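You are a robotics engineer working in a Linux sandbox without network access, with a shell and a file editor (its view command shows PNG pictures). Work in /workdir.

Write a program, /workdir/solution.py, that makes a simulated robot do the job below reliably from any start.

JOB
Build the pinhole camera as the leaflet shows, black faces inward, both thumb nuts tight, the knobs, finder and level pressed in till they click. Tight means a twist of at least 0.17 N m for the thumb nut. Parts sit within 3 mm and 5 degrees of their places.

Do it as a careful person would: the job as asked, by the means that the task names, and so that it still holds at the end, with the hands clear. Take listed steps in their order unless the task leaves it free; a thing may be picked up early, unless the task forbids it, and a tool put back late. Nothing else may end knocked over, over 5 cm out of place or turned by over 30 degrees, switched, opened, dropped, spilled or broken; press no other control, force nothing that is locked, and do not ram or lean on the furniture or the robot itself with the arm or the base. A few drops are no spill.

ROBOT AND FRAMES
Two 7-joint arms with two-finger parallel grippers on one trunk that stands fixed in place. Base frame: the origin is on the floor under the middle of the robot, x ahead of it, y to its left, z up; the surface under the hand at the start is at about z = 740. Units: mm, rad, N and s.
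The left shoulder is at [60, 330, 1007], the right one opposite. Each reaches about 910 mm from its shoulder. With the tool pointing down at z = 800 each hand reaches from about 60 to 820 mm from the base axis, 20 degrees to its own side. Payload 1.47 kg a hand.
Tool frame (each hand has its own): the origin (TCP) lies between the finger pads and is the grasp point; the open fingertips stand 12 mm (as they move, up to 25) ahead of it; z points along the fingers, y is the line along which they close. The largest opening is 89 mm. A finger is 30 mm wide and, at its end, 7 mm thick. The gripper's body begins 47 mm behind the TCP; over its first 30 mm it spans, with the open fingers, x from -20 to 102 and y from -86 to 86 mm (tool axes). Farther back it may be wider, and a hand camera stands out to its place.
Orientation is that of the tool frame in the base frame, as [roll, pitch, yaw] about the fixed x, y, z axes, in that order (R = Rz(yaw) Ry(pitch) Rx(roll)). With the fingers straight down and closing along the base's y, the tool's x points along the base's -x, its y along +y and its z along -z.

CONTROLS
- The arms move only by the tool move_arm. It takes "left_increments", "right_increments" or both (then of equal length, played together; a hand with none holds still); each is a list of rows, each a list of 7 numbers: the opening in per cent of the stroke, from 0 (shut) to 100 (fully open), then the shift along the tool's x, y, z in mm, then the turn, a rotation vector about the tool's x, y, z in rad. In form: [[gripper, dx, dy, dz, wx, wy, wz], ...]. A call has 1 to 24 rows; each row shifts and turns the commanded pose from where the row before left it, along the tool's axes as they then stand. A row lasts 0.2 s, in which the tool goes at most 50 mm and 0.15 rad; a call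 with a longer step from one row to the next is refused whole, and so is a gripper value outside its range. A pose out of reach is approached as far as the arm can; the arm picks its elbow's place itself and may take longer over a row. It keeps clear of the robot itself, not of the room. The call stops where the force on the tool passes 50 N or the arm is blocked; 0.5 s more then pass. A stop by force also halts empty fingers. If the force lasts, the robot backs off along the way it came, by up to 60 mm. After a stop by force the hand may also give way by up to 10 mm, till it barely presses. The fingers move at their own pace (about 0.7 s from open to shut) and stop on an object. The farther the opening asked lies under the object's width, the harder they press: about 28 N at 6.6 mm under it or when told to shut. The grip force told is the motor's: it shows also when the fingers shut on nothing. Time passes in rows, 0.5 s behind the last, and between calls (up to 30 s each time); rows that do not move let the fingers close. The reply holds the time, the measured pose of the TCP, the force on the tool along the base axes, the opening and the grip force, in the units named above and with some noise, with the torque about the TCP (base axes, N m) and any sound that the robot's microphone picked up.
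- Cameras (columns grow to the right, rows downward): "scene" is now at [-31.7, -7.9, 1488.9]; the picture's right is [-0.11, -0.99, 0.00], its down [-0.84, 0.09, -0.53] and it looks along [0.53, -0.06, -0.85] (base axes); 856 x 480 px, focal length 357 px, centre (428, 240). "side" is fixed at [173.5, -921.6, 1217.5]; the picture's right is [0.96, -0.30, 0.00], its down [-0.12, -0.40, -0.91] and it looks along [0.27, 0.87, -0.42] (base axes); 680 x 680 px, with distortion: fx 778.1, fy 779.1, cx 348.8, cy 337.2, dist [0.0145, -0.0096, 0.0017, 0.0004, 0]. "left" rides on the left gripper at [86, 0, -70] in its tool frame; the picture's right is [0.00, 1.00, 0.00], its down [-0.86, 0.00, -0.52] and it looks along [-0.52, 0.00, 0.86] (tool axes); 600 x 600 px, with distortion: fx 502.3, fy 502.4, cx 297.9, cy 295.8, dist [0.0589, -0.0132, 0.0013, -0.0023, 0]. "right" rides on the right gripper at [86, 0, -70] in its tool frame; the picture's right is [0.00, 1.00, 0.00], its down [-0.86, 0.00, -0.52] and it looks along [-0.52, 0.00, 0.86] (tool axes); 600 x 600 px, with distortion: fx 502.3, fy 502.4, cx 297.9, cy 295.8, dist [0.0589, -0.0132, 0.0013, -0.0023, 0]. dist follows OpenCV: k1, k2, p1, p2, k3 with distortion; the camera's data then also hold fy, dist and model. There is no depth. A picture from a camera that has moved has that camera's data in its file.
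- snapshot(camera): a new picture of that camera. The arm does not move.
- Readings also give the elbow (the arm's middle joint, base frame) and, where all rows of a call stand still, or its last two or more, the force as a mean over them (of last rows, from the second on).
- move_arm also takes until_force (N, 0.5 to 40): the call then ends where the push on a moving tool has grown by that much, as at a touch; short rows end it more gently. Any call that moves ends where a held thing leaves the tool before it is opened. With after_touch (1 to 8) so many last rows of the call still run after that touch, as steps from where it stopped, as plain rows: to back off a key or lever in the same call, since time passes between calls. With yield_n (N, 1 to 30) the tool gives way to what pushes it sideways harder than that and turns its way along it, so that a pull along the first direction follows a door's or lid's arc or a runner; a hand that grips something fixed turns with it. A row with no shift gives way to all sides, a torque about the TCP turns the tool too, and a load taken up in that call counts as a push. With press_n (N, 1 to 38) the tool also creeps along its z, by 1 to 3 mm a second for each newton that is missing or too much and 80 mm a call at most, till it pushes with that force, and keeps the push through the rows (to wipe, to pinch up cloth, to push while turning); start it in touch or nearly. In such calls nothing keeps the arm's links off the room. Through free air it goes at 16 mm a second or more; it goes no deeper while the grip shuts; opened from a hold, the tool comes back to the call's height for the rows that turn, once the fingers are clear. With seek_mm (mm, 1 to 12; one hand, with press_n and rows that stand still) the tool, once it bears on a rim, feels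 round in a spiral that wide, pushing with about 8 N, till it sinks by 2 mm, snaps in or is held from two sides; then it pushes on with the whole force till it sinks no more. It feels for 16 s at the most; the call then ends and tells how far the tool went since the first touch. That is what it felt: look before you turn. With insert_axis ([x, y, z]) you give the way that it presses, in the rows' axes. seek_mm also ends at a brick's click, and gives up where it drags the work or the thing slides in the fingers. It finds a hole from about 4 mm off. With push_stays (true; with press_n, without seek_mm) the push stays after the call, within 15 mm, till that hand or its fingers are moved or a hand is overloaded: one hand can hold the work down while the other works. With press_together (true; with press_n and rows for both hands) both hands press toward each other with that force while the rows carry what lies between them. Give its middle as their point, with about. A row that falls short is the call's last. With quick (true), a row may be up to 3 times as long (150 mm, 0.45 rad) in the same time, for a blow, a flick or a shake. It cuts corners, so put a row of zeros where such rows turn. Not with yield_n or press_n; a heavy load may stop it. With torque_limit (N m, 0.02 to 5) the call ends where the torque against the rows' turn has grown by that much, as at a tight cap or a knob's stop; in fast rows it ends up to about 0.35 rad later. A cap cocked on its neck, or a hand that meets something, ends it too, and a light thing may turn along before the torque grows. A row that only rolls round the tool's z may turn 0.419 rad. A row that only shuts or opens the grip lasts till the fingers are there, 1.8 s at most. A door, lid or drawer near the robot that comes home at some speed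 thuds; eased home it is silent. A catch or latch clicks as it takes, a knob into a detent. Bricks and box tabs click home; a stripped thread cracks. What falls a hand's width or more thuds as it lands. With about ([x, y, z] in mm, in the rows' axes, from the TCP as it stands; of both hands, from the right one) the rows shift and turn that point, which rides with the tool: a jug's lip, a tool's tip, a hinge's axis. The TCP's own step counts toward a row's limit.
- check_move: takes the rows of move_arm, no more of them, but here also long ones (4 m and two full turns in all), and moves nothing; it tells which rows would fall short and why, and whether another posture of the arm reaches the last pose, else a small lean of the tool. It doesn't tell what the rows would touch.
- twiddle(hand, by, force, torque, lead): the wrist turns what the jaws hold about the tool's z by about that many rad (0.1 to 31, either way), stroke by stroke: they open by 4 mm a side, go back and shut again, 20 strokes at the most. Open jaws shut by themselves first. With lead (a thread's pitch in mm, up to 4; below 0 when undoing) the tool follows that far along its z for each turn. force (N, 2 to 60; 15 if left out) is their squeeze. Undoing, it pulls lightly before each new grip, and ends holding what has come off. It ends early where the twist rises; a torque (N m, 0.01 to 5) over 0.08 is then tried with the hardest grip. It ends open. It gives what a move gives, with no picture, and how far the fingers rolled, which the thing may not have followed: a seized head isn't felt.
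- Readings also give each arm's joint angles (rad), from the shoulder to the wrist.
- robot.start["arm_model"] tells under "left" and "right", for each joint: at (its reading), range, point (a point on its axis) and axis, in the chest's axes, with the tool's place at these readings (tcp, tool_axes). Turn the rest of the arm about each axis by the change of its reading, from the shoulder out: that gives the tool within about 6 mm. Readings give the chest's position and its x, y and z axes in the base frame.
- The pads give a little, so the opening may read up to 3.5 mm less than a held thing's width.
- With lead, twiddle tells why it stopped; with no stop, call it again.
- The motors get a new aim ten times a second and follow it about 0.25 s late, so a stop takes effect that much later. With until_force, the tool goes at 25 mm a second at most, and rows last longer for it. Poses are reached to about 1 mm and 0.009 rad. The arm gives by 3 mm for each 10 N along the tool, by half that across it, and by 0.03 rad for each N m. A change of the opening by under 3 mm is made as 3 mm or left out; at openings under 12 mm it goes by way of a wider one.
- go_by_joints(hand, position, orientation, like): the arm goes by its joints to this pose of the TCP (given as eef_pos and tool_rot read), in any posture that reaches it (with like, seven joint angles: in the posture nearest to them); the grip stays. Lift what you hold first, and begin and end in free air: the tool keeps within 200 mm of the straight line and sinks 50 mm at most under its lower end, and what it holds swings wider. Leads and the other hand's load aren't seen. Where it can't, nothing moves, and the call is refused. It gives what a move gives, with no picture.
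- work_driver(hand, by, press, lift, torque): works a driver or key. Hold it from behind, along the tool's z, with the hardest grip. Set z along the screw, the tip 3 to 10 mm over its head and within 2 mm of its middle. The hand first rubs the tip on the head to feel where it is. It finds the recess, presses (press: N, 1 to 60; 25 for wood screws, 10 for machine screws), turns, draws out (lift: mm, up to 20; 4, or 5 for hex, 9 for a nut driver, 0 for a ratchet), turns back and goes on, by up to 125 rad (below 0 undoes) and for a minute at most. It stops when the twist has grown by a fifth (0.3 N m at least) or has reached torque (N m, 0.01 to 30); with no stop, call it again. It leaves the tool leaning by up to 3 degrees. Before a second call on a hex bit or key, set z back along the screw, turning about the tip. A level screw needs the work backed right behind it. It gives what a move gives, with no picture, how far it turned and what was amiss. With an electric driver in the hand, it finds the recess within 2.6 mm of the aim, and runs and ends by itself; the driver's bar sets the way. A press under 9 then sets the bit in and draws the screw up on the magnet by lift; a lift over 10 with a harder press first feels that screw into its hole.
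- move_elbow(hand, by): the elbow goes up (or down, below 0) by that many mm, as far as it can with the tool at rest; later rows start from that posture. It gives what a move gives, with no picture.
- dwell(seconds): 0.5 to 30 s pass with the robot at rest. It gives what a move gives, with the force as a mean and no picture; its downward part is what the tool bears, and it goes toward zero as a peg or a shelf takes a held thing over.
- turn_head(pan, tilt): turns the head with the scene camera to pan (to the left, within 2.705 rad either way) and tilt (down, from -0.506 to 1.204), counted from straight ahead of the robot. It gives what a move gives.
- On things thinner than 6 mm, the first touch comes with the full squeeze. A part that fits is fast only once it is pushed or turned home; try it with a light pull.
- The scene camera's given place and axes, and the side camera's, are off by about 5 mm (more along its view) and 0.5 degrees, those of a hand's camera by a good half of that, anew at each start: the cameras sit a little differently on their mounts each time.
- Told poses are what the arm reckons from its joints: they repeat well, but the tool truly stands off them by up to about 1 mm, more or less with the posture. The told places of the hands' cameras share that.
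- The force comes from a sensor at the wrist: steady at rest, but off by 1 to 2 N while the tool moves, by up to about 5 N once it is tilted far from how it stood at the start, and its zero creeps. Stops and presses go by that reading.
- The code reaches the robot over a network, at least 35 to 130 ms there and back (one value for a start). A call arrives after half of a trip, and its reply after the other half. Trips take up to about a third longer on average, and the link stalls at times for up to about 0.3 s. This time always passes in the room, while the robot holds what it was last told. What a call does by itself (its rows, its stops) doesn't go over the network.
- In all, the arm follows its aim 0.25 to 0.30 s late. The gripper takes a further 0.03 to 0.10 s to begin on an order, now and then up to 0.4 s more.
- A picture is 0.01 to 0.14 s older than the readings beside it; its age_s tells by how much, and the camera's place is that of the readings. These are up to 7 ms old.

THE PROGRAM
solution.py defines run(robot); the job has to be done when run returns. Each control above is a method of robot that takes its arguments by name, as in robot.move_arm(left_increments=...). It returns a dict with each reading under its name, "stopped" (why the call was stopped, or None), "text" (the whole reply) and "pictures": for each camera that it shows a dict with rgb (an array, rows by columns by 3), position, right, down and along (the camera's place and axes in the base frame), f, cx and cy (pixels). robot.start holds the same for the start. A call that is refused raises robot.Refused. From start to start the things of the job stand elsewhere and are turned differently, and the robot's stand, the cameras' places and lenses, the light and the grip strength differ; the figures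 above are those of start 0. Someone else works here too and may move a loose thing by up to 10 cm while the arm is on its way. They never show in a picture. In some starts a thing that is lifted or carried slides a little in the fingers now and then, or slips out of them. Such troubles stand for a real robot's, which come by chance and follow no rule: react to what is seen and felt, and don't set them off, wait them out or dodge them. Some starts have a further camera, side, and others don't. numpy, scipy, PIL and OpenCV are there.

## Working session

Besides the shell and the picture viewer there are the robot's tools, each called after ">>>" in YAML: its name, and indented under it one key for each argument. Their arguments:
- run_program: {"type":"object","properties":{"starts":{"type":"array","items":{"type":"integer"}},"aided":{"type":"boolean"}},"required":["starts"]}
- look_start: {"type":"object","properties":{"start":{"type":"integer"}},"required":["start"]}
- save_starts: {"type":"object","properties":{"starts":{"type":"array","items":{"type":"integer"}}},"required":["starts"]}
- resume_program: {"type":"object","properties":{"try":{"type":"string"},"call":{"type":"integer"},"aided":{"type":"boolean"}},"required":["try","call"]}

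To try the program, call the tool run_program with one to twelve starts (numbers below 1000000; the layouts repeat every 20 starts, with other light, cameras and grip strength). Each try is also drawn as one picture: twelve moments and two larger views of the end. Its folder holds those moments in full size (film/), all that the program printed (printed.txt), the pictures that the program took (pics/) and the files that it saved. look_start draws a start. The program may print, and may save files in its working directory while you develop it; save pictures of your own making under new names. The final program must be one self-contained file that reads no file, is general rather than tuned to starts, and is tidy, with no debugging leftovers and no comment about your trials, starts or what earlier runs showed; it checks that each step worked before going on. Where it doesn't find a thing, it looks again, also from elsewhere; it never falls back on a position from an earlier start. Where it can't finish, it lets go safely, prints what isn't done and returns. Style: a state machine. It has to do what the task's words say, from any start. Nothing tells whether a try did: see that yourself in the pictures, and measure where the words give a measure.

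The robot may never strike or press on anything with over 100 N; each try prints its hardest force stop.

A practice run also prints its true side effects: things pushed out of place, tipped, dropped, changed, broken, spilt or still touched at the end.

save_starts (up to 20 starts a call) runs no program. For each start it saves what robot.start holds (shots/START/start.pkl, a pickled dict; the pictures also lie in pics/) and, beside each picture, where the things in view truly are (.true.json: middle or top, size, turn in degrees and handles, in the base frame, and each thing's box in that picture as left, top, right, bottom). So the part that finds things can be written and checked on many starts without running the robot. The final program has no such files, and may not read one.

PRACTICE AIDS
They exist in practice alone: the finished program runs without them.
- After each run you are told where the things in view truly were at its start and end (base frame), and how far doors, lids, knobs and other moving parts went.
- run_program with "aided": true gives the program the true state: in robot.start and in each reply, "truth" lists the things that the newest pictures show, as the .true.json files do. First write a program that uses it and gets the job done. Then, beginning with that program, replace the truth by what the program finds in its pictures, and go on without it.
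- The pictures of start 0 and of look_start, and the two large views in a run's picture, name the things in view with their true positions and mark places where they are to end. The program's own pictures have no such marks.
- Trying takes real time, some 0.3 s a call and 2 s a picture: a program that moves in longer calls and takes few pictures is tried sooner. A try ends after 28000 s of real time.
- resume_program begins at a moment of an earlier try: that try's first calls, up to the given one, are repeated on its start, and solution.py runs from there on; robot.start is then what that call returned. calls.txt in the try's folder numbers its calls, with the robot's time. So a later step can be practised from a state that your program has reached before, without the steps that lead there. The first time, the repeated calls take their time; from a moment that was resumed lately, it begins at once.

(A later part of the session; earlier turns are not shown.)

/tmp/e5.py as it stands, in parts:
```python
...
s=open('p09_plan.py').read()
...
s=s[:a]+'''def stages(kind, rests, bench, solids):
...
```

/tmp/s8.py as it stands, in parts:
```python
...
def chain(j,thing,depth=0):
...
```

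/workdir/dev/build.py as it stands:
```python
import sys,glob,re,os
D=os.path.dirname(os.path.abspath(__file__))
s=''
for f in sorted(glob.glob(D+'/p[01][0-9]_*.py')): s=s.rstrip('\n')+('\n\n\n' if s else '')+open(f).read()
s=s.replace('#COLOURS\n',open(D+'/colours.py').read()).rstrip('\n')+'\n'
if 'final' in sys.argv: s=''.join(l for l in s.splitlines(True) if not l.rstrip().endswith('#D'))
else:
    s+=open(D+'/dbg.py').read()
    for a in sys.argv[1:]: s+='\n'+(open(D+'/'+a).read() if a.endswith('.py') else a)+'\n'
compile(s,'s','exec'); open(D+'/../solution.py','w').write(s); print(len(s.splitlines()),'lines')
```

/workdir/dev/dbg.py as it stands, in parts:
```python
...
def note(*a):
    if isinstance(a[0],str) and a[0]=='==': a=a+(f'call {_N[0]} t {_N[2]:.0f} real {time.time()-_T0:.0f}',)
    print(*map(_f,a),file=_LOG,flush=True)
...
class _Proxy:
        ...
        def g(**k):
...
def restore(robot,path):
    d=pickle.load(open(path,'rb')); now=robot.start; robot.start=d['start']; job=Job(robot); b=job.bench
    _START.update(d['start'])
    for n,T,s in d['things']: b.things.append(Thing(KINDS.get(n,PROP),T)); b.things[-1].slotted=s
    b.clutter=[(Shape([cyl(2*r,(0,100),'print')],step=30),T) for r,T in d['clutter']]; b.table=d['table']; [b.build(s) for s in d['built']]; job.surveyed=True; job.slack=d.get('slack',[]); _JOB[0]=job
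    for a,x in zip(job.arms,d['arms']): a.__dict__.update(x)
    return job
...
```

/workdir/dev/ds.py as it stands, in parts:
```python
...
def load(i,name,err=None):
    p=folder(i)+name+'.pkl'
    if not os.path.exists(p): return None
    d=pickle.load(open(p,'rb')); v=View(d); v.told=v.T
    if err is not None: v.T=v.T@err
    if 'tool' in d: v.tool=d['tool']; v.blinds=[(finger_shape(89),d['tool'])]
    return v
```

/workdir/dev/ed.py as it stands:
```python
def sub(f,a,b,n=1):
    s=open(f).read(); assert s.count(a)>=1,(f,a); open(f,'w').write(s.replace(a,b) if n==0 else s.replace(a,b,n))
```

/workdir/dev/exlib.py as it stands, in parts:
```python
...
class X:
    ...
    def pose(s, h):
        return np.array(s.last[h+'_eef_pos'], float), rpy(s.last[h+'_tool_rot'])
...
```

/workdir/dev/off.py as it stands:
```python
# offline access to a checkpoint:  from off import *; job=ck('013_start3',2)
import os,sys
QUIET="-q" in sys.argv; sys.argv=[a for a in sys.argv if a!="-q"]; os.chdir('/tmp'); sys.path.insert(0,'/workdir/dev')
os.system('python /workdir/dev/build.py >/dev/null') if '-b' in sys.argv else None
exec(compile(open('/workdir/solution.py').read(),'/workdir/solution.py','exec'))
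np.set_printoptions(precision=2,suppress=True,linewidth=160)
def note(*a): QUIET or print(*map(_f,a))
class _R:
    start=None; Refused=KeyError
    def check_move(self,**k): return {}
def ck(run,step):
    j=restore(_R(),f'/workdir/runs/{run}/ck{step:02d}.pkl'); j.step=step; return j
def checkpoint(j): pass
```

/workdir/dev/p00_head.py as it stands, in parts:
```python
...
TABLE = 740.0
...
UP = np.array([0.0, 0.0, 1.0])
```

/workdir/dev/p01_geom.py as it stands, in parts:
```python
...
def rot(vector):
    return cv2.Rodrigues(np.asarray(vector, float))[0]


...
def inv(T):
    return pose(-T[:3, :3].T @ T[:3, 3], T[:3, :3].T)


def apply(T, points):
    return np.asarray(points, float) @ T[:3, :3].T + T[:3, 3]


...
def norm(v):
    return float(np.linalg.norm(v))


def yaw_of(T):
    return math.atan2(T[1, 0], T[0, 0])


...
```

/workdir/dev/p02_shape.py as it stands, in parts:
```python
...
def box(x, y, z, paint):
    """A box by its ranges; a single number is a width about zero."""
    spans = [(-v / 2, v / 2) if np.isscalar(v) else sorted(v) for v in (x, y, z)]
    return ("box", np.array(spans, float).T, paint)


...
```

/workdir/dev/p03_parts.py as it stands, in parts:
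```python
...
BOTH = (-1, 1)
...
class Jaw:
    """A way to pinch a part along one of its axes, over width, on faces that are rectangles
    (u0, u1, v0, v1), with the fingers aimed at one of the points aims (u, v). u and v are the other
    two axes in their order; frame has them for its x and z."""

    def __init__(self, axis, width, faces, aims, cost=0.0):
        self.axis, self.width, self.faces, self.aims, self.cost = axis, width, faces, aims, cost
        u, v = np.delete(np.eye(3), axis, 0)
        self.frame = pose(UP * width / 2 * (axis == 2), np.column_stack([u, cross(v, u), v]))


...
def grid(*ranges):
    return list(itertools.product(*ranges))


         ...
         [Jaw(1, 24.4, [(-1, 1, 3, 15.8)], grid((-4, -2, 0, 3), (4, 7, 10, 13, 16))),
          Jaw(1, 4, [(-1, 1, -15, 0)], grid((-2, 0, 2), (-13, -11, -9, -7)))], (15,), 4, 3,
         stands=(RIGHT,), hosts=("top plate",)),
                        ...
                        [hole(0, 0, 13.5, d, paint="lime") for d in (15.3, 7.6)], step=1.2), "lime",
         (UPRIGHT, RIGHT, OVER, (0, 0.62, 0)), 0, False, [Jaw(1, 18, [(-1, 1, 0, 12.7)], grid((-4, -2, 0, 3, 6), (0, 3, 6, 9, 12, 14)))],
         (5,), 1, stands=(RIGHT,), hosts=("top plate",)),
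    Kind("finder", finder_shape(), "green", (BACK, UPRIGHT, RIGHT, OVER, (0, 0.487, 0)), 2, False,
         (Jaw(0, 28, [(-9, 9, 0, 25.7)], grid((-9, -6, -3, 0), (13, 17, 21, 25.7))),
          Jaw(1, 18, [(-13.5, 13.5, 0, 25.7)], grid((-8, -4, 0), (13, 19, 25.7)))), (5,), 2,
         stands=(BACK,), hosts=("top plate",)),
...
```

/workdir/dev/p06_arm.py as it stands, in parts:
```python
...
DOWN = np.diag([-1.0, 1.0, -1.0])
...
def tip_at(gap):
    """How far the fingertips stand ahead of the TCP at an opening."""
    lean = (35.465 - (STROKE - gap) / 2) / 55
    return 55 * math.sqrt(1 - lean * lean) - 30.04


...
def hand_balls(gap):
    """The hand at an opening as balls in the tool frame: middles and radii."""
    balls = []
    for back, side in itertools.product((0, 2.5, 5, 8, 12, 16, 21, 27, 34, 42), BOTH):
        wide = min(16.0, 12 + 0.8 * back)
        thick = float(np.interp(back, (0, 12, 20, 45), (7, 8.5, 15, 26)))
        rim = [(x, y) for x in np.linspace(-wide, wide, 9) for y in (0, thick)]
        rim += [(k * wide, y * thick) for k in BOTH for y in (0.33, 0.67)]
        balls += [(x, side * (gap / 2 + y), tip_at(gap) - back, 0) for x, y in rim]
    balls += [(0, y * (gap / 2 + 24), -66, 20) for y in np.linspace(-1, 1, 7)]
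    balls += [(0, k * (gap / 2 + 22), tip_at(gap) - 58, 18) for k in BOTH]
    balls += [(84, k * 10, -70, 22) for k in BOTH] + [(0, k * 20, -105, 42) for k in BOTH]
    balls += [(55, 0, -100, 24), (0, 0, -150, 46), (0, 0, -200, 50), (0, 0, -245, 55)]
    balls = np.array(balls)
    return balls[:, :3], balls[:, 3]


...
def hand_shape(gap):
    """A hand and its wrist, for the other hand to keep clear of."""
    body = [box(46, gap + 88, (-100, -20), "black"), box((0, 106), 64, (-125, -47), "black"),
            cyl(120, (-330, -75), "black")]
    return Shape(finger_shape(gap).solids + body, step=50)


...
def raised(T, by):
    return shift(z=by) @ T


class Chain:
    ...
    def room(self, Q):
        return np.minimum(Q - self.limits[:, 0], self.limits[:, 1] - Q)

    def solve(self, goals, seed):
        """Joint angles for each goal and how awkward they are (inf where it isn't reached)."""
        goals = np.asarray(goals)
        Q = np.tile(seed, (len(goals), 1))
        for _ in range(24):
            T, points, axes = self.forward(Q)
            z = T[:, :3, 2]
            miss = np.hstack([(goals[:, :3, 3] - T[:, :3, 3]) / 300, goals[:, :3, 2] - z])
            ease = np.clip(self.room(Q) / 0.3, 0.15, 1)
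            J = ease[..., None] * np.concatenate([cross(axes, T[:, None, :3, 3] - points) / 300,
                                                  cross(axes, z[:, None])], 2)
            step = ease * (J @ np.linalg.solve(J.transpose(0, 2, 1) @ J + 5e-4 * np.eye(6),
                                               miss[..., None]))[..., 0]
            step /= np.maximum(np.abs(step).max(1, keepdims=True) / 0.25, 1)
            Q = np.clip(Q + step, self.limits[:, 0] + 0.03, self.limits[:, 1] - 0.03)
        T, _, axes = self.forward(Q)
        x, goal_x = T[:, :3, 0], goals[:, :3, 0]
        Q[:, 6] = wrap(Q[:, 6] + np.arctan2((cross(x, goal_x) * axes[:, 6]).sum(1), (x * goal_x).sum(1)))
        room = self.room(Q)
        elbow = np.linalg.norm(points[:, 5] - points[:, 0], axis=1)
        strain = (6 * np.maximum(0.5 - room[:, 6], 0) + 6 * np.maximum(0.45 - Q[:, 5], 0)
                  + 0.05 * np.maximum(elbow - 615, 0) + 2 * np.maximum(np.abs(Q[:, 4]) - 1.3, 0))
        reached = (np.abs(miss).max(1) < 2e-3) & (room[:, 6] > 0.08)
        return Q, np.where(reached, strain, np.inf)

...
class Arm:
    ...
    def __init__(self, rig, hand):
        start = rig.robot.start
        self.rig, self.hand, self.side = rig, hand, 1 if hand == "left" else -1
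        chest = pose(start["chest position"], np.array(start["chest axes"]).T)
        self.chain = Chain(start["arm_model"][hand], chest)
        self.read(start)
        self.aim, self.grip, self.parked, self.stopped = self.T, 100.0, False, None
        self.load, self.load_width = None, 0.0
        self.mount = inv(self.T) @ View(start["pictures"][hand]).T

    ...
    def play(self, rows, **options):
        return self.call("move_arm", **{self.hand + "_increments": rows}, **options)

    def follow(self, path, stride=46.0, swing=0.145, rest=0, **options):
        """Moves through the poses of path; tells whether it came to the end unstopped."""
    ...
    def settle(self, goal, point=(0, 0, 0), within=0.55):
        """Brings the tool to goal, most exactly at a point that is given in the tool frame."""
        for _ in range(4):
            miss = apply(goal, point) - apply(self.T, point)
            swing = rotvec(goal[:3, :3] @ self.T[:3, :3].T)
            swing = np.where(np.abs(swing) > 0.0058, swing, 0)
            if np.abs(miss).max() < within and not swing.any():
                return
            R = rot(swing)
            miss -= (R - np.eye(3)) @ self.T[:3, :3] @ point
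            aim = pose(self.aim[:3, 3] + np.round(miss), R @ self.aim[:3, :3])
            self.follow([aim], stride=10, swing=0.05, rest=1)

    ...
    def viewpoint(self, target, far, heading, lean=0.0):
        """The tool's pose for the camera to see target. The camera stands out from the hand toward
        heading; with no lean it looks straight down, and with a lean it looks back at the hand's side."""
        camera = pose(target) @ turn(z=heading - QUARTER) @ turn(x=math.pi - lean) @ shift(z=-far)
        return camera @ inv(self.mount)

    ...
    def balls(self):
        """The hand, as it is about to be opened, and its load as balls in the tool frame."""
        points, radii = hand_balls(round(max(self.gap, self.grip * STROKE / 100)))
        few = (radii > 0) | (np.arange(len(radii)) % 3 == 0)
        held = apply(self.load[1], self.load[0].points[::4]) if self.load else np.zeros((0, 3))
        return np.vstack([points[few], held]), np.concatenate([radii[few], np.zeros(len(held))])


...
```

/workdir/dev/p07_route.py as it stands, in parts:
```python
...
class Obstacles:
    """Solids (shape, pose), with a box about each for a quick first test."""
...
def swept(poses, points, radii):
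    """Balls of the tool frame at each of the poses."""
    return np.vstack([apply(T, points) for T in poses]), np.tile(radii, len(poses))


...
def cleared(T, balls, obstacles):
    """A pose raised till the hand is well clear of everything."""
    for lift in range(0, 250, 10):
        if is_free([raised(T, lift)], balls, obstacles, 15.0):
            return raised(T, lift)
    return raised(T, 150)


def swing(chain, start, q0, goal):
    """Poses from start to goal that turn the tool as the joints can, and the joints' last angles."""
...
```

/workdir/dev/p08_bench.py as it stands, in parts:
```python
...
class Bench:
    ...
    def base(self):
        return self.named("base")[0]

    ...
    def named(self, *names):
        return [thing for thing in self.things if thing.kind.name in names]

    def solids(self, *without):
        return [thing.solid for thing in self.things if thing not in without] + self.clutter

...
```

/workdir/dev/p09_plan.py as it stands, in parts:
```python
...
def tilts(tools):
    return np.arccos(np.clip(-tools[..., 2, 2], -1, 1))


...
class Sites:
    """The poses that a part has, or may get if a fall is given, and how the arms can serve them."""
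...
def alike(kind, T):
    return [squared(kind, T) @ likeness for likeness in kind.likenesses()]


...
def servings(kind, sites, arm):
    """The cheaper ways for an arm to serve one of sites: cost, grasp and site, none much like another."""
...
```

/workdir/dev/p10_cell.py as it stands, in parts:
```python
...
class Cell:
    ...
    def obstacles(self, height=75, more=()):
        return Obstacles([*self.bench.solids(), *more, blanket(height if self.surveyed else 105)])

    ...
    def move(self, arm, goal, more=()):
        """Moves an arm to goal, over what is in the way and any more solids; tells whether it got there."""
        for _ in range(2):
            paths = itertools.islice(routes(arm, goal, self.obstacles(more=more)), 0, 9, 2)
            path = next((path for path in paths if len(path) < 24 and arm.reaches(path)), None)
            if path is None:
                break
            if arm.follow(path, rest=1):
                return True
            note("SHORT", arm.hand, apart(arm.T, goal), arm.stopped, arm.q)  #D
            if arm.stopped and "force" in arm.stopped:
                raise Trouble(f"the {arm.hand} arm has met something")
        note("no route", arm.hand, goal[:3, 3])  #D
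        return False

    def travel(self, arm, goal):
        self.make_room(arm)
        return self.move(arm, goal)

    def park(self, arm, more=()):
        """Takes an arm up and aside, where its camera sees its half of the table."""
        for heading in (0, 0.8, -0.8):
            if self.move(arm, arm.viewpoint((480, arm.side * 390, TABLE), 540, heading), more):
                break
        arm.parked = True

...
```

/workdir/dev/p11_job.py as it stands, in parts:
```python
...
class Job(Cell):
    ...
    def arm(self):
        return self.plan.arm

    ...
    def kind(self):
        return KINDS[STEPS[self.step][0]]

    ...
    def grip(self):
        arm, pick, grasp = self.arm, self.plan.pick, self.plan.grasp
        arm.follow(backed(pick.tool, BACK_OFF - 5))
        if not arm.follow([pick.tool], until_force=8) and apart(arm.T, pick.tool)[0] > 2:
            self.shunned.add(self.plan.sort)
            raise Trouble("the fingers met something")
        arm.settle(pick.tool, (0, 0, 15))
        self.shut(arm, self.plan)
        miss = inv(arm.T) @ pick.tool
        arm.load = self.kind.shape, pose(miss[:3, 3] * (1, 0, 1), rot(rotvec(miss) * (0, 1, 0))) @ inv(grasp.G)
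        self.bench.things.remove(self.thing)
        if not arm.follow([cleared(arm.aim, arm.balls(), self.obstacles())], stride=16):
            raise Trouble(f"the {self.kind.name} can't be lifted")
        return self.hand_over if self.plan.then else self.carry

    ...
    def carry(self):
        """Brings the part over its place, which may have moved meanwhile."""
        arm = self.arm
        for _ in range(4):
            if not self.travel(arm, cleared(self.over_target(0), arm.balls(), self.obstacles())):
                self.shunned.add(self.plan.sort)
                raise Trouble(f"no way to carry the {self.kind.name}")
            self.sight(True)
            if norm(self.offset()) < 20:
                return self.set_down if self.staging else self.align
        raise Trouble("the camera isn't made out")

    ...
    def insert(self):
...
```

View /workdir/v/a.png

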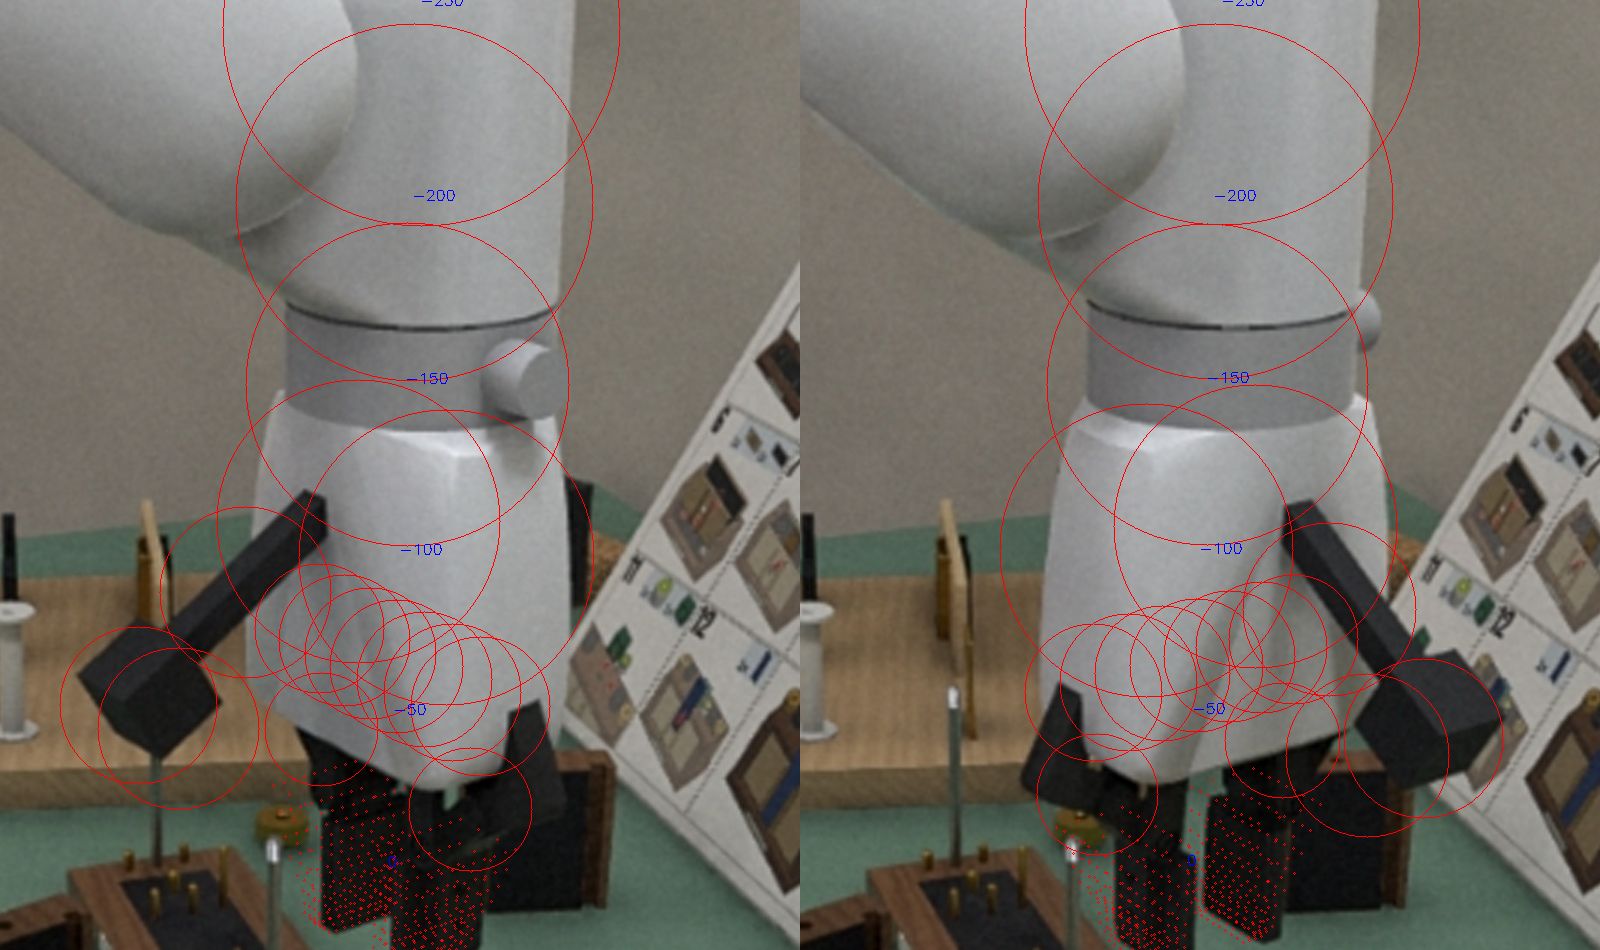

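```bash
cd /workdir/dev; cp -r old5 old6 2>/dev/null; cp p*.py dbg.py old6/; python - <<'E'
from ed import sub
sub('p06_arm.py',"balls += [(55, 0, -100, 24), (0, 0, -150, 46), (0, 0, -200, 50), (0, 0, -245, 55)]","balls += [(55, 0, -100, 24), (0, 0, -113, 59), (0, 0, -155, 54), (0, 0, -200, 54), (0, 0, -245, 55)]")
sub('p06_arm.py',"""        strain = (6 * np.maximum(0.5 - room[:, 6], 0) + 6 * np.maximum(0.45 - Q[:, 5], 0)
                  + 0.05 * np.maximum(elbow - 615, 0) + 2 * np.maximum(np.abs(Q[:, 4]) - 1.3, 0))""","""        across = np.linalg.norm(points[:, 5] - points[:, 0] * (1, -1, 1), axis=1)
        strain = (6 * np.maximum(0.5 - room[:, 6], 0) + 6 * np.maximum(0.45 - Q[:, 5], 0)
                  + 0.05 * np.maximum(elbow - 615, 0) + 2 * np.maximum(np.abs(Q[:, 4]) - 1.3, 0)
                  + 0.05 * np.maximum(330 - across, 0))""")
sub('p06_arm.py',"""        self.load, self.load_width = None, 0.0
""","""        self.load, self.load_width, self.way_back = None, 0.0, []
""")
sub('p06_arm.py',"""        for _ in range(4):
            miss = apply(goal, point)""","""        force = self.force
        for _ in range(4):
            miss = apply(goal, point)""")
sub('p06_arm.py',"if np.abs(miss).max() < within and not swing.any():","if np.abs(miss).max() < within and not swing.any() or norm(self.force - force) > 6:")
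sub('p10_cell.py',"""            if arm.follow(path, rest=1):
                return True""","""            if arm.follow(path, rest=1):
                arm.way_back = path[-2::-1]
                return True""")
sub('p10_cell.py','''        """Takes an arm up and aside, where its camera sees its half of the table."""
        for heading in (0, 0.8, -0.8):
            if self.move(arm, arm.viewpoint((480, arm.side * 390, TABLE), 540, heading), more):
                break
        arm.parked = True''','''        """Takes an arm up and aside, if need be back the way it came, to see its half of the table."""
        goals = [arm.viewpoint((480, arm.side * 390, TABLE), 540, heading) for heading in (0, 0.8, -0.8)]
        while not any(self.move(arm, goal, more) for goal in goals) and arm.way_back:
            path, arm.way_back = arm.way_back, []
            arm.follow(path)
        arm.parked = True''')
sub('p11_job.py',"""        if not arm.follow([cleared(arm.aim, arm.balls(), self.obstacles())], stride=16):
            raise""","""        if not arm.follow([cleared(arm.aim, arm.balls(), self.obstacles())], stride=16) and arm.stopped:
            raise""")
E
python build.py; cat > /tmp/t1.py <<'E'
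import sys; sys.path.insert(0,'/workdir/dev'); sys.path.insert(0,'/tmp')
from s8 import *
from off import *
for run in ('026_start58','026_start59'):
    j=ck(run,17); b=j.bench; th=b.named('finder')[0]; print(th.T, b.base.T[:3,3],yaw_of(b.base.T)*57.3)
    P=apply(th.T,th.kind.shape.points)
    for t in b.things:
        if t is not th:
            r=Obstacles([t.solid]).room(P,np.zeros(len(P)),120.)
            if r<120: print(t.kind.name,r,t.T[:3,3],yaw_of(t.T)*57.3)
    print([ (sh.hi[0],T[:2,3]) for sh,T in b.clutter])
    print(chain(j,th))
E
python /tmp/t1.py -q; python pv.py 026_start58 $(ls ../runs/026_start58 | grep inspect | tail -1 | cut -c2-4) 026_start59 $(ls ../runs/026_start59 | grep inspect | tail -1 | cut -c2-4) -full
```

```text
2704 lines
[[   0.79   -0.44    0.42  383.55]
 [   0.39    0.9     0.2  -376.84]
 [  -0.47    0.      0.88  746.46]
 [   0.      0.      0.      1.  ]] [478.89 -65.25 740.  ] 10.195659792082061
tray -3.668416818539418 [ 516.24 -289.55  740.  ] -96.06939735111648
[(np.float64(42.573970794677734), array([ 902.38, -536.07])), (np.float64(60.0), array([894.56, 355.77]))]
 r3.0/13-15
[[ -0.     0.99  -0.16 425.02]
 [  0.    -0.16  -0.99 -54.04]
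 [ -1.    -0.    -0.   753.81]
 [  0.     0.     0.     1.  ]] [470.82  14.25 740.  ] -5.2661266734702785
base 27.159027181524067 [470.82  14.25 740.  ] -5.2661266734702785
tray 18.73482934467971 [ 506.19 -224.52  740.  ] -90.08273127861393
[(np.float64(42.22785949707031), array([ 857.81, -413.89])), (np.float64(60.0), array([852., 484.]))]
 r7.6/45-45
```

View /workdir/v/a.png

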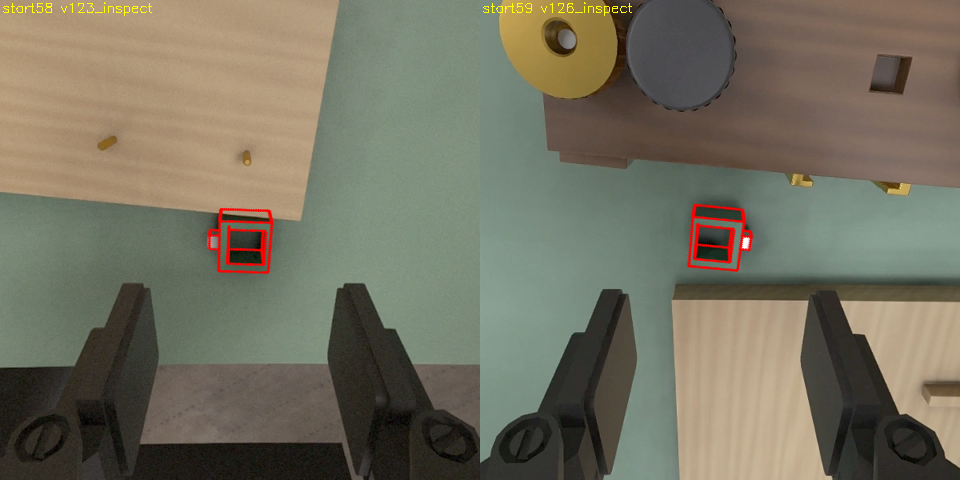

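```bash
cat > /tmp/t1.py <<'E'
import sys; sys.path.insert(0,'/workdir/dev'); sys.path.insert(0,'/tmp')
from s8 import *
from off import *
for run,n in (('026_start58',123),('026_start59',126)):
    j=ck(run,17); b=j.bench; th=b.named('finder')[0]; th.T=pickle.load(open(f'/workdir/runs/{run}/v{n}_inspect.pkl','rb'))[1][0][1]; print(th.T)
    P=apply(th.T,th.kind.shape.points)
    for t in b.things:
        if t is not th:
            r=Obstacles([t.solid]).room(P,np.zeros(len(P)),120.)
            if r<120: print(t.kind.name,r)
    picks=Sites(alike(th.kind,th.T),b.solids(th))
    for arm in j.arms:
        print(arm.hand,[(round(c,1),g.family[0],round(g.family[1]*57.3),round(tilts(s.tool)*57.3)) for c,g,s in servings(th.kind,picks,arm)[:12]])
    print(chain(j,th))
E
python /tmp/t1.py -q; cat /tmp/s10.py
```

```text
[[  -1.      0.01   -0.04  388.62]
 [   0.04    0.01   -1.   -362.27]
 [  -0.01   -1.     -0.01  749.04]
 [   0.      0.      0.      1.  ]]
tray -1.131825465201004
left []
right []
 NOWAY(15s)
[[  0.11  -0.    -0.99 437.06]
 [  0.99   0.01   0.11 -67.9 ]
 [  0.01  -1.     0.   748.89]
 [  0.     0.     0.     1.  ]]
base 31.173330503891663
tray 17.772363067093394
left []
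right []
 NOWAY(14s)
import sys; sys.path.insert(0,'/workdir/dev'); sys.path.insert(0,'/tmp')
from s8 import *
rng=np.random.default_rng(int(sys.argv[2]))
j=ck(sys.argv[1],0); b=j.bench; only=[int(x) for x in sys.argv[3:]]
for step in range(19):
    j.step=step; kind=j.kind; seat=(b.base.T@STEPS[step][1])[:3,3]
    th=min(b.named(kind.name),key=lambda t:norm(t.middle-seat))
    if step in (only or (1,3,4,5,7,8,9,10,11,13,15,16,17,18)):
        for n,rest in enumerate(kind.rests):
            line='%s rest %d:'%(kind.name,n)
            for _ in range(2):
                while True:
                    R=rot(rng.uniform(0,6.28)*UP)@rest; p=np.array([rng.uniform(300,620),rng.uniform(-300,300)])
                    T=pose((*p,b.floor(p)+kind.shape.lowest(R)),R); P=apply(T,kind.shape.points)
                    if (b.floor(P[:,:2])==b.floor(p)).all() and Obstacles(b.solids(th)).room(P+UP*30*(b.floor(p)>741),np.zeros(len(P)))>15: break
                th.T=T; th.slotted=False; line+='  [%d %d %d]'%(*p,b.floor(p))+chain(j,th)
            print(line,flush=True)
    b.things.remove(th); b.build(step)
```

```bash
cd /workdir; ls shots | tr '\n' ' '; python - <<'E'
import json,glob
for s in (38,39):
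    seen={}
    for f in glob.glob(f'/workdir/shots/{s}/pics/*.true.json')+glob.glob(f'/workdir/shots/{s}/*.true.json'):
        d=json.load(open(f)); d=d if isinstance(d,list) else d.get('things',d)
        for t in d:
            if any(k in t['name'] for k in ('finder','level','knob','fittings','base')): seen[(t['name'],tuple(t.get('middle',t.get('top'))))]={k:v for k,v in t.items() if k in('size','turn','turned')}
    for k,v in seen.items(): print(s,k,v)
E
grep -n "finder" runs/026_start58/log.txt | head -5 | cut -c1-140;  grep -n "finder" runs/026_start59/log.txt | head -5 | cut -c1-140
```

```text
0 1 10 11 12 13 14 15 16 17 18 19 2 20 21 22 23 24 25 26 27 28 29 3 30 31 32 33 34 35 36 37 38 39 4 5 6 7 8 9 16:seek finder [387.8 -374.8 755.4] 0.88 0.82 0.58 0.41
748:CHECKPOINT step 17 finder call 751
751:inspect finder moved [0.7 2.5 -6.4] 179.78 zz -0.00 merit 1.66 0.96 0.71 -0.92
754:TROUBLE make_plan no way to take the finder
759:inspect finder moved [-0.1 -0.4 -0.0] 0.07 zz -0.00 merit 1.68 0.95 0.73 -0.93
15:seek finder [423.4 -64.1 753.8] -0.00 0.78 0.66 0.49
857:CHECKPOINT step 17 finder call 760
861:inspect finder moved [3.2 -3.0 -4.8] 118.12 zz 0.00 merit 1.68 0.96 0.73 -0.56
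864:TROUBLE make_plan no way to take the finder
869:inspect finder moved [0.3 0.3 -0.0] 0.42 zz 0.00 merit 1.70 0.97 0.74 -0.52Traceback (most recent call last):
  File "<stdin>", line 7, in <module>
TypeError: 'NoneType' object is not iterable
```

```bash
cd /workdir/dev; grep "CHECKPOINT step 0 " ../runs/026_start54/log.txt; cat > /tmp/probe1.py <<'E'
def run(robot):
    robot=_Proxy(robot); now=robot.start
    j=restore(robot,'/workdir/runs/026_start54/ck00.pkl'); b=j.bench
    for a in j.arms: j.park(a)
    obs=Obstacles(b.solids(b.base))
    for name,roll in (('x',0),('y',math.pi/2),('xy',math.pi/4)):
        best=[]
        for arm in j.arms:
            arm.grip=20.
            for k in BOTH:
                post=apply(b.base.T,(k*80,0,100.5))
                for yaw in np.arange(24)*math.pi/12:
                    R=rot(yaw*UP)@rot((0,-math.pi/2,0))@DOWN@rot(roll*UP)
                    if (R[2,0]<0.5 and name!='y') or abs(R[:,2]@b.base.T[:3,0])>0.6: continue
                    tools=[pose(post+z*R[:,2]+35*UP,R) for z in (30,180)]
                    Q,c=arm.chain.solve(tools,arm.q)
                    room=obs.room(*swept(tools,*hand_balls(20)),50.)
                    if room>8: best.append((c.max()+0.3*abs(Q[0,6]),len(best),arm,post,R))
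        best.sort()
        for c,_,arm,post,R in best[:6]:
            if j.travel(arm,pose(post+40*R[:,2]+85*UP,R)): break
        else: note('none',name,len(best)); continue
        out=[]
        for z in (40,55,65,75,82,90,100,115,130,150,175):
            top=pose(post+z*R[:,2]+85*UP,R); arm.follow([top],rest=1)
            arm.follow([raised(top,-d) for d in range(15,72,3)],until_force=2.5)
            r=arm.play([[arm.grip]+[0.]*6]*2); M=np.array(r[arm.hand+'_moment'])
            out.append((inv(arm.T)@pose(post))[:3,3]); note(name,z,out[-1],arm.force@R,M@R*10)
            arm.follow([raised(arm.aim,20),top])
        j.park(arm)
E
python build.py "$(cat /tmp/probe1.py)"
```

```text
CHECKPOINT step 0 roller call 46
2735 lines
```

>>> resume_program:
  try: "026_start54"
  call: 46

```text
start 54: the program ran to its end; ended at 156 s after 53 calls; force stops 0; side effects: none; picture: runs/030_start54/film.png
truly, at the start (base frame, mm): camera base middle [286.0, -178.0, 790.0], turned -97.0 degrees; end block middle [380.0, 12.0, 775.0], turned 98.0 degrees; light baffle middle [363.0, 361.0, 778.0], turned -1.0 degrees; film roller middle [385.0, -360.0, 790.0], turned -90.0 degrees; end block middle [615.0, 54.0, 775.0], turned 45.0 degrees; light baffle middle [361.0, 281.0, 778.0], turned -1.0 degrees; film roller middle [386.0, -420.0, 790.0], turned -90.0 degrees; film roll middle [276.0, 223.0, 772.0], turned -74.0 degrees; empty spool middle [359.0, 171.0, 794.0], turned -91.0 degrees; front panel middle [601.0, 226.0, 775.0], turned -114.0 degrees; window panel middle [517.0, 312.0, 779.0], turned -91.0 degrees; pinhole plate middle [438.0, 169.0, 778.0], turned -91.0 degrees; sliding shutter middle [512.0, 167.0, 792.0], turned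 -91.0 degrees; top plate middle [527.0, -325.0, 772.0], turned -90.0 degrees; thumb nut middle [389.0, -107.0, 747.0], turned 146.0 degrees; thumb nut middle [324.0, -497.0, 747.0], turned 54.0 degrees
truly, at the end (base frame, mm): camera base middle [287.0, -178.0, 790.0], turned -97.0 degrees; end block middle [380.0, 12.0, 775.0], turned 98.0 degrees; light baffle middle [363.0, 361.0, 778.0], turned -1.0 degrees; film roller middle [385.0, -360.0, 790.0], turned -90.0 degrees; end block middle [615.0, 54.0, 775.0], turned 45.0 degrees; light baffle middle [361.0, 281.0, 778.0], turned -1.0 degrees; film roller middle [386.0, -420.0, 790.0], turned -90.0 degrees; film roll middle [276.0, 223.0, 772.0], turned -74.0 degrees; empty spool middle [359.0, 171.0, 794.0], turned -91.0 degrees; front panel middle [601.0, 226.0, 775.0], turned -114.0 degrees; window panel middle [517.0, 312.0, 779.0], turned -91.0 degrees; pinhole plate middle [438.0, 169.0, 778.0], turned -91.0 degrees; sliding shutter middle [512.0, 167.0, 792.0], turned -91.0 degrees; top plate middle [527.0, -325.0, 772.0], turned -90.0 degrees; thumb nut middle [389.0, -107.0, 747.0], turned 146.0 degrees; thumb nut middle [324.0, -497.0, 747.0], turned 54.0 degrees
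```

```bash
cd /workdir/runs; grep -v "^STOPPED" $(ls -d 03*start54 | tail -1)/log.txt | cut -c1-150
```

```text
none x 0
y 40 [0.5 -60.1 -39.1] [-0.7 0.7 -1.0] [0.9 1.1 0.3]
y 55 [0.1 -57.0 -55.4] [-0.9 0.8 0.2] [0.4 1.3 0.2]
y 65 [-0.1 -53.2 -64.4] [-0.7 0.6 -0.2] [0.6 1.0 0.1]
y 75 [-0.1 -50.7 -75.1] [-0.9 0.1 -0.2] [0.4 1.2 -0.0]
y 82 [-0.1 -50.3 -81.8] [-0.5 -0.3 -0.1] [-0.2 0.8 0.1]
y 90 [0.1 -49.9 -89.6] [-0.6 0.4 -0.5] [0.7 0.9 0.3]
y 100 [-0.5 -49.0 -99.9] [-1.0 0.1 -0.2] [0.4 1.5 0.2]
y 115 [-0.3 -48.0 -115.0] [-0.9 0.2 -0.2] [0.5 1.4 0.2]
y 130 [0.0 -47.1 -129.8] [-0.3 0.2 -0.2] [0.6 0.5 0.2]
y 150 [-0.2 -41.8 -150.0] [-0.8 0.2 -0.1] [0.6 1.3 0.1]
y 175 [-0.4 -37.8 -174.2] [-0.9 0.2 -0.6] [0.6 1.3 0.1]
none xy 0
```

```bash
cd /workdir/dev; sed -i "s/rot((0,-math.pi\/2,0))/rot((0,math.pi\/2,0))/; s/(('x',0),('y',math.pi\/2),('xy',math.pi\/4))/(('x',0),('xy',math.pi\/4))/; s/for z in (40,55,65,75,82,90,100,115,130,150,175)/for z in (40,55,65,75,82,90,100,110,120,135,150,165)/" /tmp/probe1.py; python build.py "$(cat /tmp/probe1.py)"
```

```text
2735 lines
```

>>> resume_program:
  try: "026_start54"
  call: 46

```text
start 54: the program ran to its end; ended at 269 s after 126 calls; force stops 0; side effects: none; picture: runs/031_start54/film.png
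truly, at the start (base frame, mm): camera base middle [286.0, -178.0, 790.0], turned -97.0 degrees; end block middle [380.0, 12.0, 775.0], turned 98.0 degrees; light baffle middle [363.0, 361.0, 778.0], turned -1.0 degrees; film roller middle [385.0, -360.0, 790.0], turned -90.0 degrees; end block middle [615.0, 54.0, 775.0], turned 45.0 degrees; light baffle middle [361.0, 281.0, 778.0], turned -1.0 degrees; film roller middle [386.0, -420.0, 790.0], turned -90.0 degrees; film roll middle [276.0, 223.0, 772.0], turned -74.0 degrees; empty spool middle [359.0, 171.0, 794.0], turned -91.0 degrees; front panel middle [601.0, 226.0, 775.0], turned -114.0 degrees; window panel middle [517.0, 312.0, 779.0], turned -91.0 degrees; pinhole plate middle [438.0, 169.0, 778.0], turned -91.0 degrees; sliding shutter middle [512.0, 167.0, 792.0], turned -91.0 degrees; top plate middle [527.0, -325.0, 772.0], turned -90.0 degrees; thumb nut middle [389.0, -107.0, 747.0], turned 146.0 degrees; thumb nut middle [324.0, -497.0, 747.0], turned 54.0 degrees
truly, at the end (base frame, mm): camera base middle [286.0, -179.0, 790.0], turned -97.0 degrees; end block middle [380.0, 12.0, 775.0], turned 98.0 degrees; light baffle middle [363.0, 361.0, 778.0], turned -1.0 degrees; film roller middle [385.0, -360.0, 790.0], turned -90.0 degrees; end block middle [615.0, 54.0, 775.0], turned 45.0 degrees; light baffle middle [361.0, 281.0, 778.0], turned -1.0 degrees; film roller middle [386.0, -420.0, 790.0], turned -90.0 degrees; film roll middle [276.0, 223.0, 772.0], turned -74.0 degrees; empty spool middle [359.0, 171.0, 794.0], turned -91.0 degrees; front panel middle [601.0, 226.0, 775.0], turned -114.0 degrees; window panel middle [517.0, 312.0, 779.0], turned -91.0 degrees; pinhole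 plate middle [438.0, 169.0, 778.0], turned -91.0 degrees; sliding shutter middle [512.0, 167.0, 792.0], turned -91.0 degrees; top plate middle [527.0, -325.0, 772.0], turned -90.0 degrees; thumb nut middle [389.0, -107.0, 747.0], turned 146.0 degrees; thumb nut middle [324.0, -497.0, 747.0], turned 54.0 degrees
```

```bash
cd /workdir/runs; grep -v "^STOPPED" $(ls -d 03*start54 | tail -1)/log.txt | cut -c1-50
```

```text
x 40 [-16.0 0.3 -39.7] [0.4 0.8 1.8] [1.1 -0.4 0.3
x 55 [-21.6 -0.3 -55.5] [0.0 0.6 2.0] [0.7 0.1 0.3
x 65 [-23.1 0.6 -64.3] [0.1 0.6 1.9] [0.7 0.0 0.4]
x 75 [-25.0 -0.2 -75.2] [0.3 0.7 1.7] [1.1 -0.0 0.
x 82 [-55.3 0.3 -82.0] [0.3 0.7 1.8] [0.9 -0.3 0.4
x 90 [-55.6 -0.1 -89.6] [0.1 0.7 1.8] [0.9 -0.1 0.
x 100 [-55.5 -0.5 -100.7] [0.4 1.0 1.9] [1.2 -0.5 
x 110 [-55.2 0.7 -109.6] [0.0 0.5 1.7] [0.7 0.2 0.
x 120 [-33.2 0.2 -120.0] [0.2 0.7 1.7] [0.8 -0.2 0
x 135 [-35.8 -0.6 -135.1] [0.3 0.6 1.5] [0.9 -0.3 
x 150 [-38.0 0.2 -150.0] [0.0 0.5 1.7] [0.6 0.0 0.
x 165 [-37.8 -0.5 -165.1] [0.6 0.8 1.6] [1.0 -1.0 
no route right [442.6 -392.6 1171.2]
no route right [455.8 -418.6 1171.2]
no route right [452.1 -365.0 1171.2]
xy 40 [-16.9 16.6 -39.5] [-0.5 0.0 -0.5] [0.0 1.2 
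xy 55 [-22.6 22.0 -55.3] [-0.6 0.1 -0.3] [-0.2 1.3
xy 65 [-24.1 24.1 -64.8] [-0.7 0.3 -0.4] [0.2 1.3 
xy 75 [-25.3 25.4 -75.1] [0.5 0.8 -0.9] [0.5 0.0 -
xy 82 [-26.6 26.7 -81.9] [-0.1 0.3 -0.5] [0.1 0.7 
xy 90 [-27.5 27.5 -89.7] [-0.5 0.2 -0.1] [0.1 1.0 
xy 100 [-27.9 27.1 -99.7] [-0.6 0.1 -0.4] [-0.0 1.
xy 110 [-28.5 28.7 -109.7] [-0.6 0.1 -0.2] [-0.1 1
xy 120 [-28.6 28.8 -120.6] [-0.4 0.2 -0.3] [0.0 0.
xy 135 [-28.4 28.7 -134.0] [-0.4 -0.2 -0.4] [-0.4 
xy 150 [-28.2 27.3 -150.0] [-0.5 0.2 -0.2] [-0.1 1
xy 165 [-27.1 27.1 -165.1] [-0.5 0.2 -0.4] [0.2 0.
```

```bash
cd /workdir/dev; python - <<'E'
from ed import sub
sub('p06_arm.py',"""    balls += [(0, y * (gap / 2 + 24), -66, 20) for y in np.linspace(-1, 1, 7)]
    balls += [(0, k * (gap / 2 + 22), tip_at(gap) - 58, 18) for k in BOTH]
    balls += [(84, k * 10, -70, 22) for k in BOTH] + [(0, k * 20, -105, 42) for k in BOTH]
    balls += [(55, 0, -100, 24), (0, 0, -113, 59), (0, 0, -155, 54), (0, 0, -200, 54), (0, 0, -245, 55)]""",
"""    balls += [(0, y * (0.37 * gap + 24), -68, 22) for y in np.linspace(-1, 1, 7)]
    for k in BOTH:
        balls += [(0, k * (gap / 2 + 20), tip_at(gap) - 58, 16), (0, k * (0.37 * gap + 37), tip_at(gap) - 67, 16),
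                  (84, k * 10, -70, 22), (0, k * 15, -100, 36), (-43, k * 8, -88, 16), (-43, k * 8, -105, 16)]
    balls += [(55, 0, -100, 24), (0, 0, -140, 45), (0, 0, -200, 50), (0, 0, -245, 55)]""")
sub('p06_arm.py',"""body = [box(46, gap + 88, (-100, -20), "black"), box((0, 106), 64, (-125, -47), "black"),""",
"""body = [box(50, 0.74 * gap + 108, (-100, -20), "black"), box((0, 106), 64, (-125, -47), "black"),""")
sub('p03_parts.py','''    two axes in their order; frame has them for its x and z."""

    def __init__(self, axis, width, faces, aims, cost=0.0):''','''    two axes in their order; frame has them for its x and z. A pinch along z starts at bottom."""

    def __init__(self, axis, width, faces, aims, cost=0.0, bottom=0.0):''')
sub('p03_parts.py',"pose(UP * width / 2 * (axis == 2),","pose(UP * (bottom + width / 2) * (axis == 2),")
sub('p03_parts.py','''RAILS = ''','''def end_jaw(bottom, top, side):
    """From the end of a part's peg to its top."""
    return Jaw(2, top - bottom, [(-side, side, -side, side)], grid((0, -5, 5), (0,)), 1.5, bottom)


RAILS = ''')
sub('p03_parts.py',"""          Jaw(1, 4, [(-1, 1, -15, 0)], grid((-2, 0, 2), (-13, -11, -9, -7)))], (15,), 4, 3,""","""          Jaw(1, 4, [(-1, 1, -15, 0)], grid((-2, 0, 2), (-13, -11, -9, -7))), end_jaw(-15, 15.8, 2.5)], (15,), 4, 3,""")
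sub('p03_parts.py',"""(0, 0.62, 0)), 0, False, [Jaw(1, 18, [(-1, 1, 0, 12.7)], grid((-4, -2, 0, 3, 6), (0, 3, 6, 9, 12, 14)))],""","""(0, 0.62, 0)), 0, False,
         [Jaw(1, 18, [(-1, 1, 0, 12.7)], grid((-4, -2, 0, 3, 6), (0, 3, 6, 9, 12, 14))), end_jaw(-5, 13.3, 2.5)],""")
sub('p03_parts.py',"""grid((-8, -4, 0), (13, 19, 25.7)))), (5,), 2,""","""grid((-8, -4, 0), (13, 19, 25.7))), end_jaw(-5.3, 25.6, 4)), (5,), 2,""")
E
python build.py; python /tmp/t1.py -q
```

```text
2711 lines
[[  -1.      0.01   -0.04  388.62]
 [   0.04    0.01   -1.   -362.27]
 [  -0.01   -1.     -0.01  749.04]
 [   0.      0.      0.      1.  ]]
tray -1.131825465201004
left []
right [(np.float64(7.4), 2, 0, 1), (np.float64(7.4), 2, 180, 1), (np.float64(7.5), 2, 15, 15), (np.float64(7.6), 2, 0, 1), (np.float64(7.6), 2, 180, 1), (np.float64(7.7), 2, 15, 15), (np.float64(10.6), 2, 30, 30), (np.float64(10.8), 2, 30, 30)]
 Sr15.5/1-0(6s) r7.5/45-45e2
[[  0.11  -0.    -0.99 437.06]
 [  0.99   0.01   0.11 -67.9 ]
 [  0.01  -1.     0.   748.89]
 [  0.     0.     0.     1.  ]]
base 31.173330503891663
tray 17.772363067093394
left [(np.float64(5.2), 2, 0, 1), (np.float64(5.2), 2, 180, 1), (np.float64(5.4), 2, 165, 16), (np.float64(6.2), 2, 150, 31), (np.float64(6.5), 2, 150, 31), (np.float64(6.9), 2, 165, 16), (np.float64(9.2), 2, 135, 46), (np.float64(15.3), 0, 30, 60)]
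right [(np.float64(6.6), 2, 150, 31), (np.float64(6.9), 2, 165, 16), (np.float64(8.7), 2, 135, 46), (np.float64(9.4), 2, 150, 31), (np.float64(13.9), 0, 30, 60)]
 Sl11.9/1-0(6s) l7.0/60-30e2
```

```bash
cd /workdir/runs; for f in 02[3-6]_start*/log.txt; do awk -v f=${f%/*} '/^CHECKPOINT/{on=($3==12||$3==13)} on&&/^plan/{p=$0; sub(/plan thumb nut +/,"",p); sub(/tilts.*/,"",p)} on&&/^aligned/{a=$0} on&&/^lowered/{l=$2} on&&/^TEXT/{t=t" "$0; gsub(/TEXT|.fingers rolled.|.strokes.|[{}:,]/,"",t)} on&&/^verify/{if(t!=""){print substr(f,10),p,"h",l,"tw",t,"ver",$2,$3,$4,$(NF-1)}; t=""}' $f; done | cut -c1-130 | tr -s ' ' | head -60
```

```text
53 right 2.55 tip [0.0 0.0 3.0] h 5.46 tw 18.85 7 15.708 6 2.339 3 ver [-2.2 0.3 1.1] 0.69
53 right 2.54 tip [0.0 0.0 3.0] h 6.71 tw 0.873 1 ver [0.2 -0.0 0.3] 0.16
53 left 2.53 tip [0.0 0.0 3.0] h -2.06 tw 19.373 7 9.25 4 ver [-0.2 0.2 -3.5] 0.72
53 left 2.53 tip [0.0 0.0 3.0] h 5.97 tw 20.001 7 15.708 6 1.902 3 ver [-0.1 -0.1 -0.3] 0.59
54 right 2.53 tip [0.0 0.0 3.0] h 5.89 tw 17.453 7 15.708 6 4.346 4 ver [0.4 -0.1 0.1] 0.83
54 right 2.95 tip [0.0 0.0 3.0] h 4.22 tw 18.5 7 15.324 7 3.578 5 ver [0.8 -0.0 0.1] 0.78
55 right 3.05 tip [0.0 0.0 3.0] h 5.80 tw 20.001 7 15.708 6 1.833 3 ver [-0.6 -0.7 -0.0] 0.74
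55 right 2.54 tip [0.0 0.0 3.0] h 5.80 tw 19.373 7 15.708 6 2.356 3 ver [-0.2 -0.8 0.1] 0.72
58 right 2.58 tip [0.0 0.0 3.0] h 5.20 tw 17.802 7 15.708 6 4.067 4 ver [0.1 -0.2 -0.0] 0.76
58 right 2.72 tip [-2.0 0.0 3.0] h 5.75 tw 17.279 7 15.359 6 4.974 4 ver [-0.2 0.2 -0.1] 0.80
59 right 2.54 tip [0.0 0.0 3.0] h 5.55 tw 20.001 7 15.882 6 1.484 3 ver [-0.3 0.5 -0.0] 0.80
59 right 2.87 tip [0.0 0.0 3.0] h 5.15 tw 17.802 7 15.708 6 4.067 4 ver [0.4 0.4 -0.7] 0.85
60 right 2.58 tip [-2.0 0.0 3.0] h 5.66 tw 19.024 7 15.708 6 2.356 3 ver [-0.8 0.5 1.4] 0.24
60 right 2.54 tip [0.0 0.0 3.0] h 5.10 tw 16.406 6 15.708 6 5.411 4 ver [0.8 0.6 -0.1] 0.74
61 left 2.93 tip [0.0 0.0 3.0] h 6.70 tw 18.675 7 11.135 6 6.301 7 ver [0.4 0.0 0.5] 0.77
61 right 3.24 tip [6.0 0.0 3.0] h 5.96 tw 2.967 2 ver [-0.1 -0.2 -0.1] 0.06
62 right 2.53 tip [0.0 0.0 3.0] h 5.54 tw 18.326 7 15.359 6 3.578 4 ver [0.8 -0.4 -0.3] 0.80
62 right 2.83 tip [0.0 0.0 3.0] h 5.41 tw 17.628 7 15.708 6 4.014 4 ver [0.5 0.6 -0.1] 0.76
63 left 2.53 tip [0.0 0.0 3.0] h 5.77 tw 18.326 7 15.708 6 3.421 4 ver [0.5 0.5 0.2] 0.78
63 right 2.53 tip [0.0 0.0 3.0] h 6.60 tw 18.151 7 10.612 6 ver [0.8 0.0 1.5] 0.76
```

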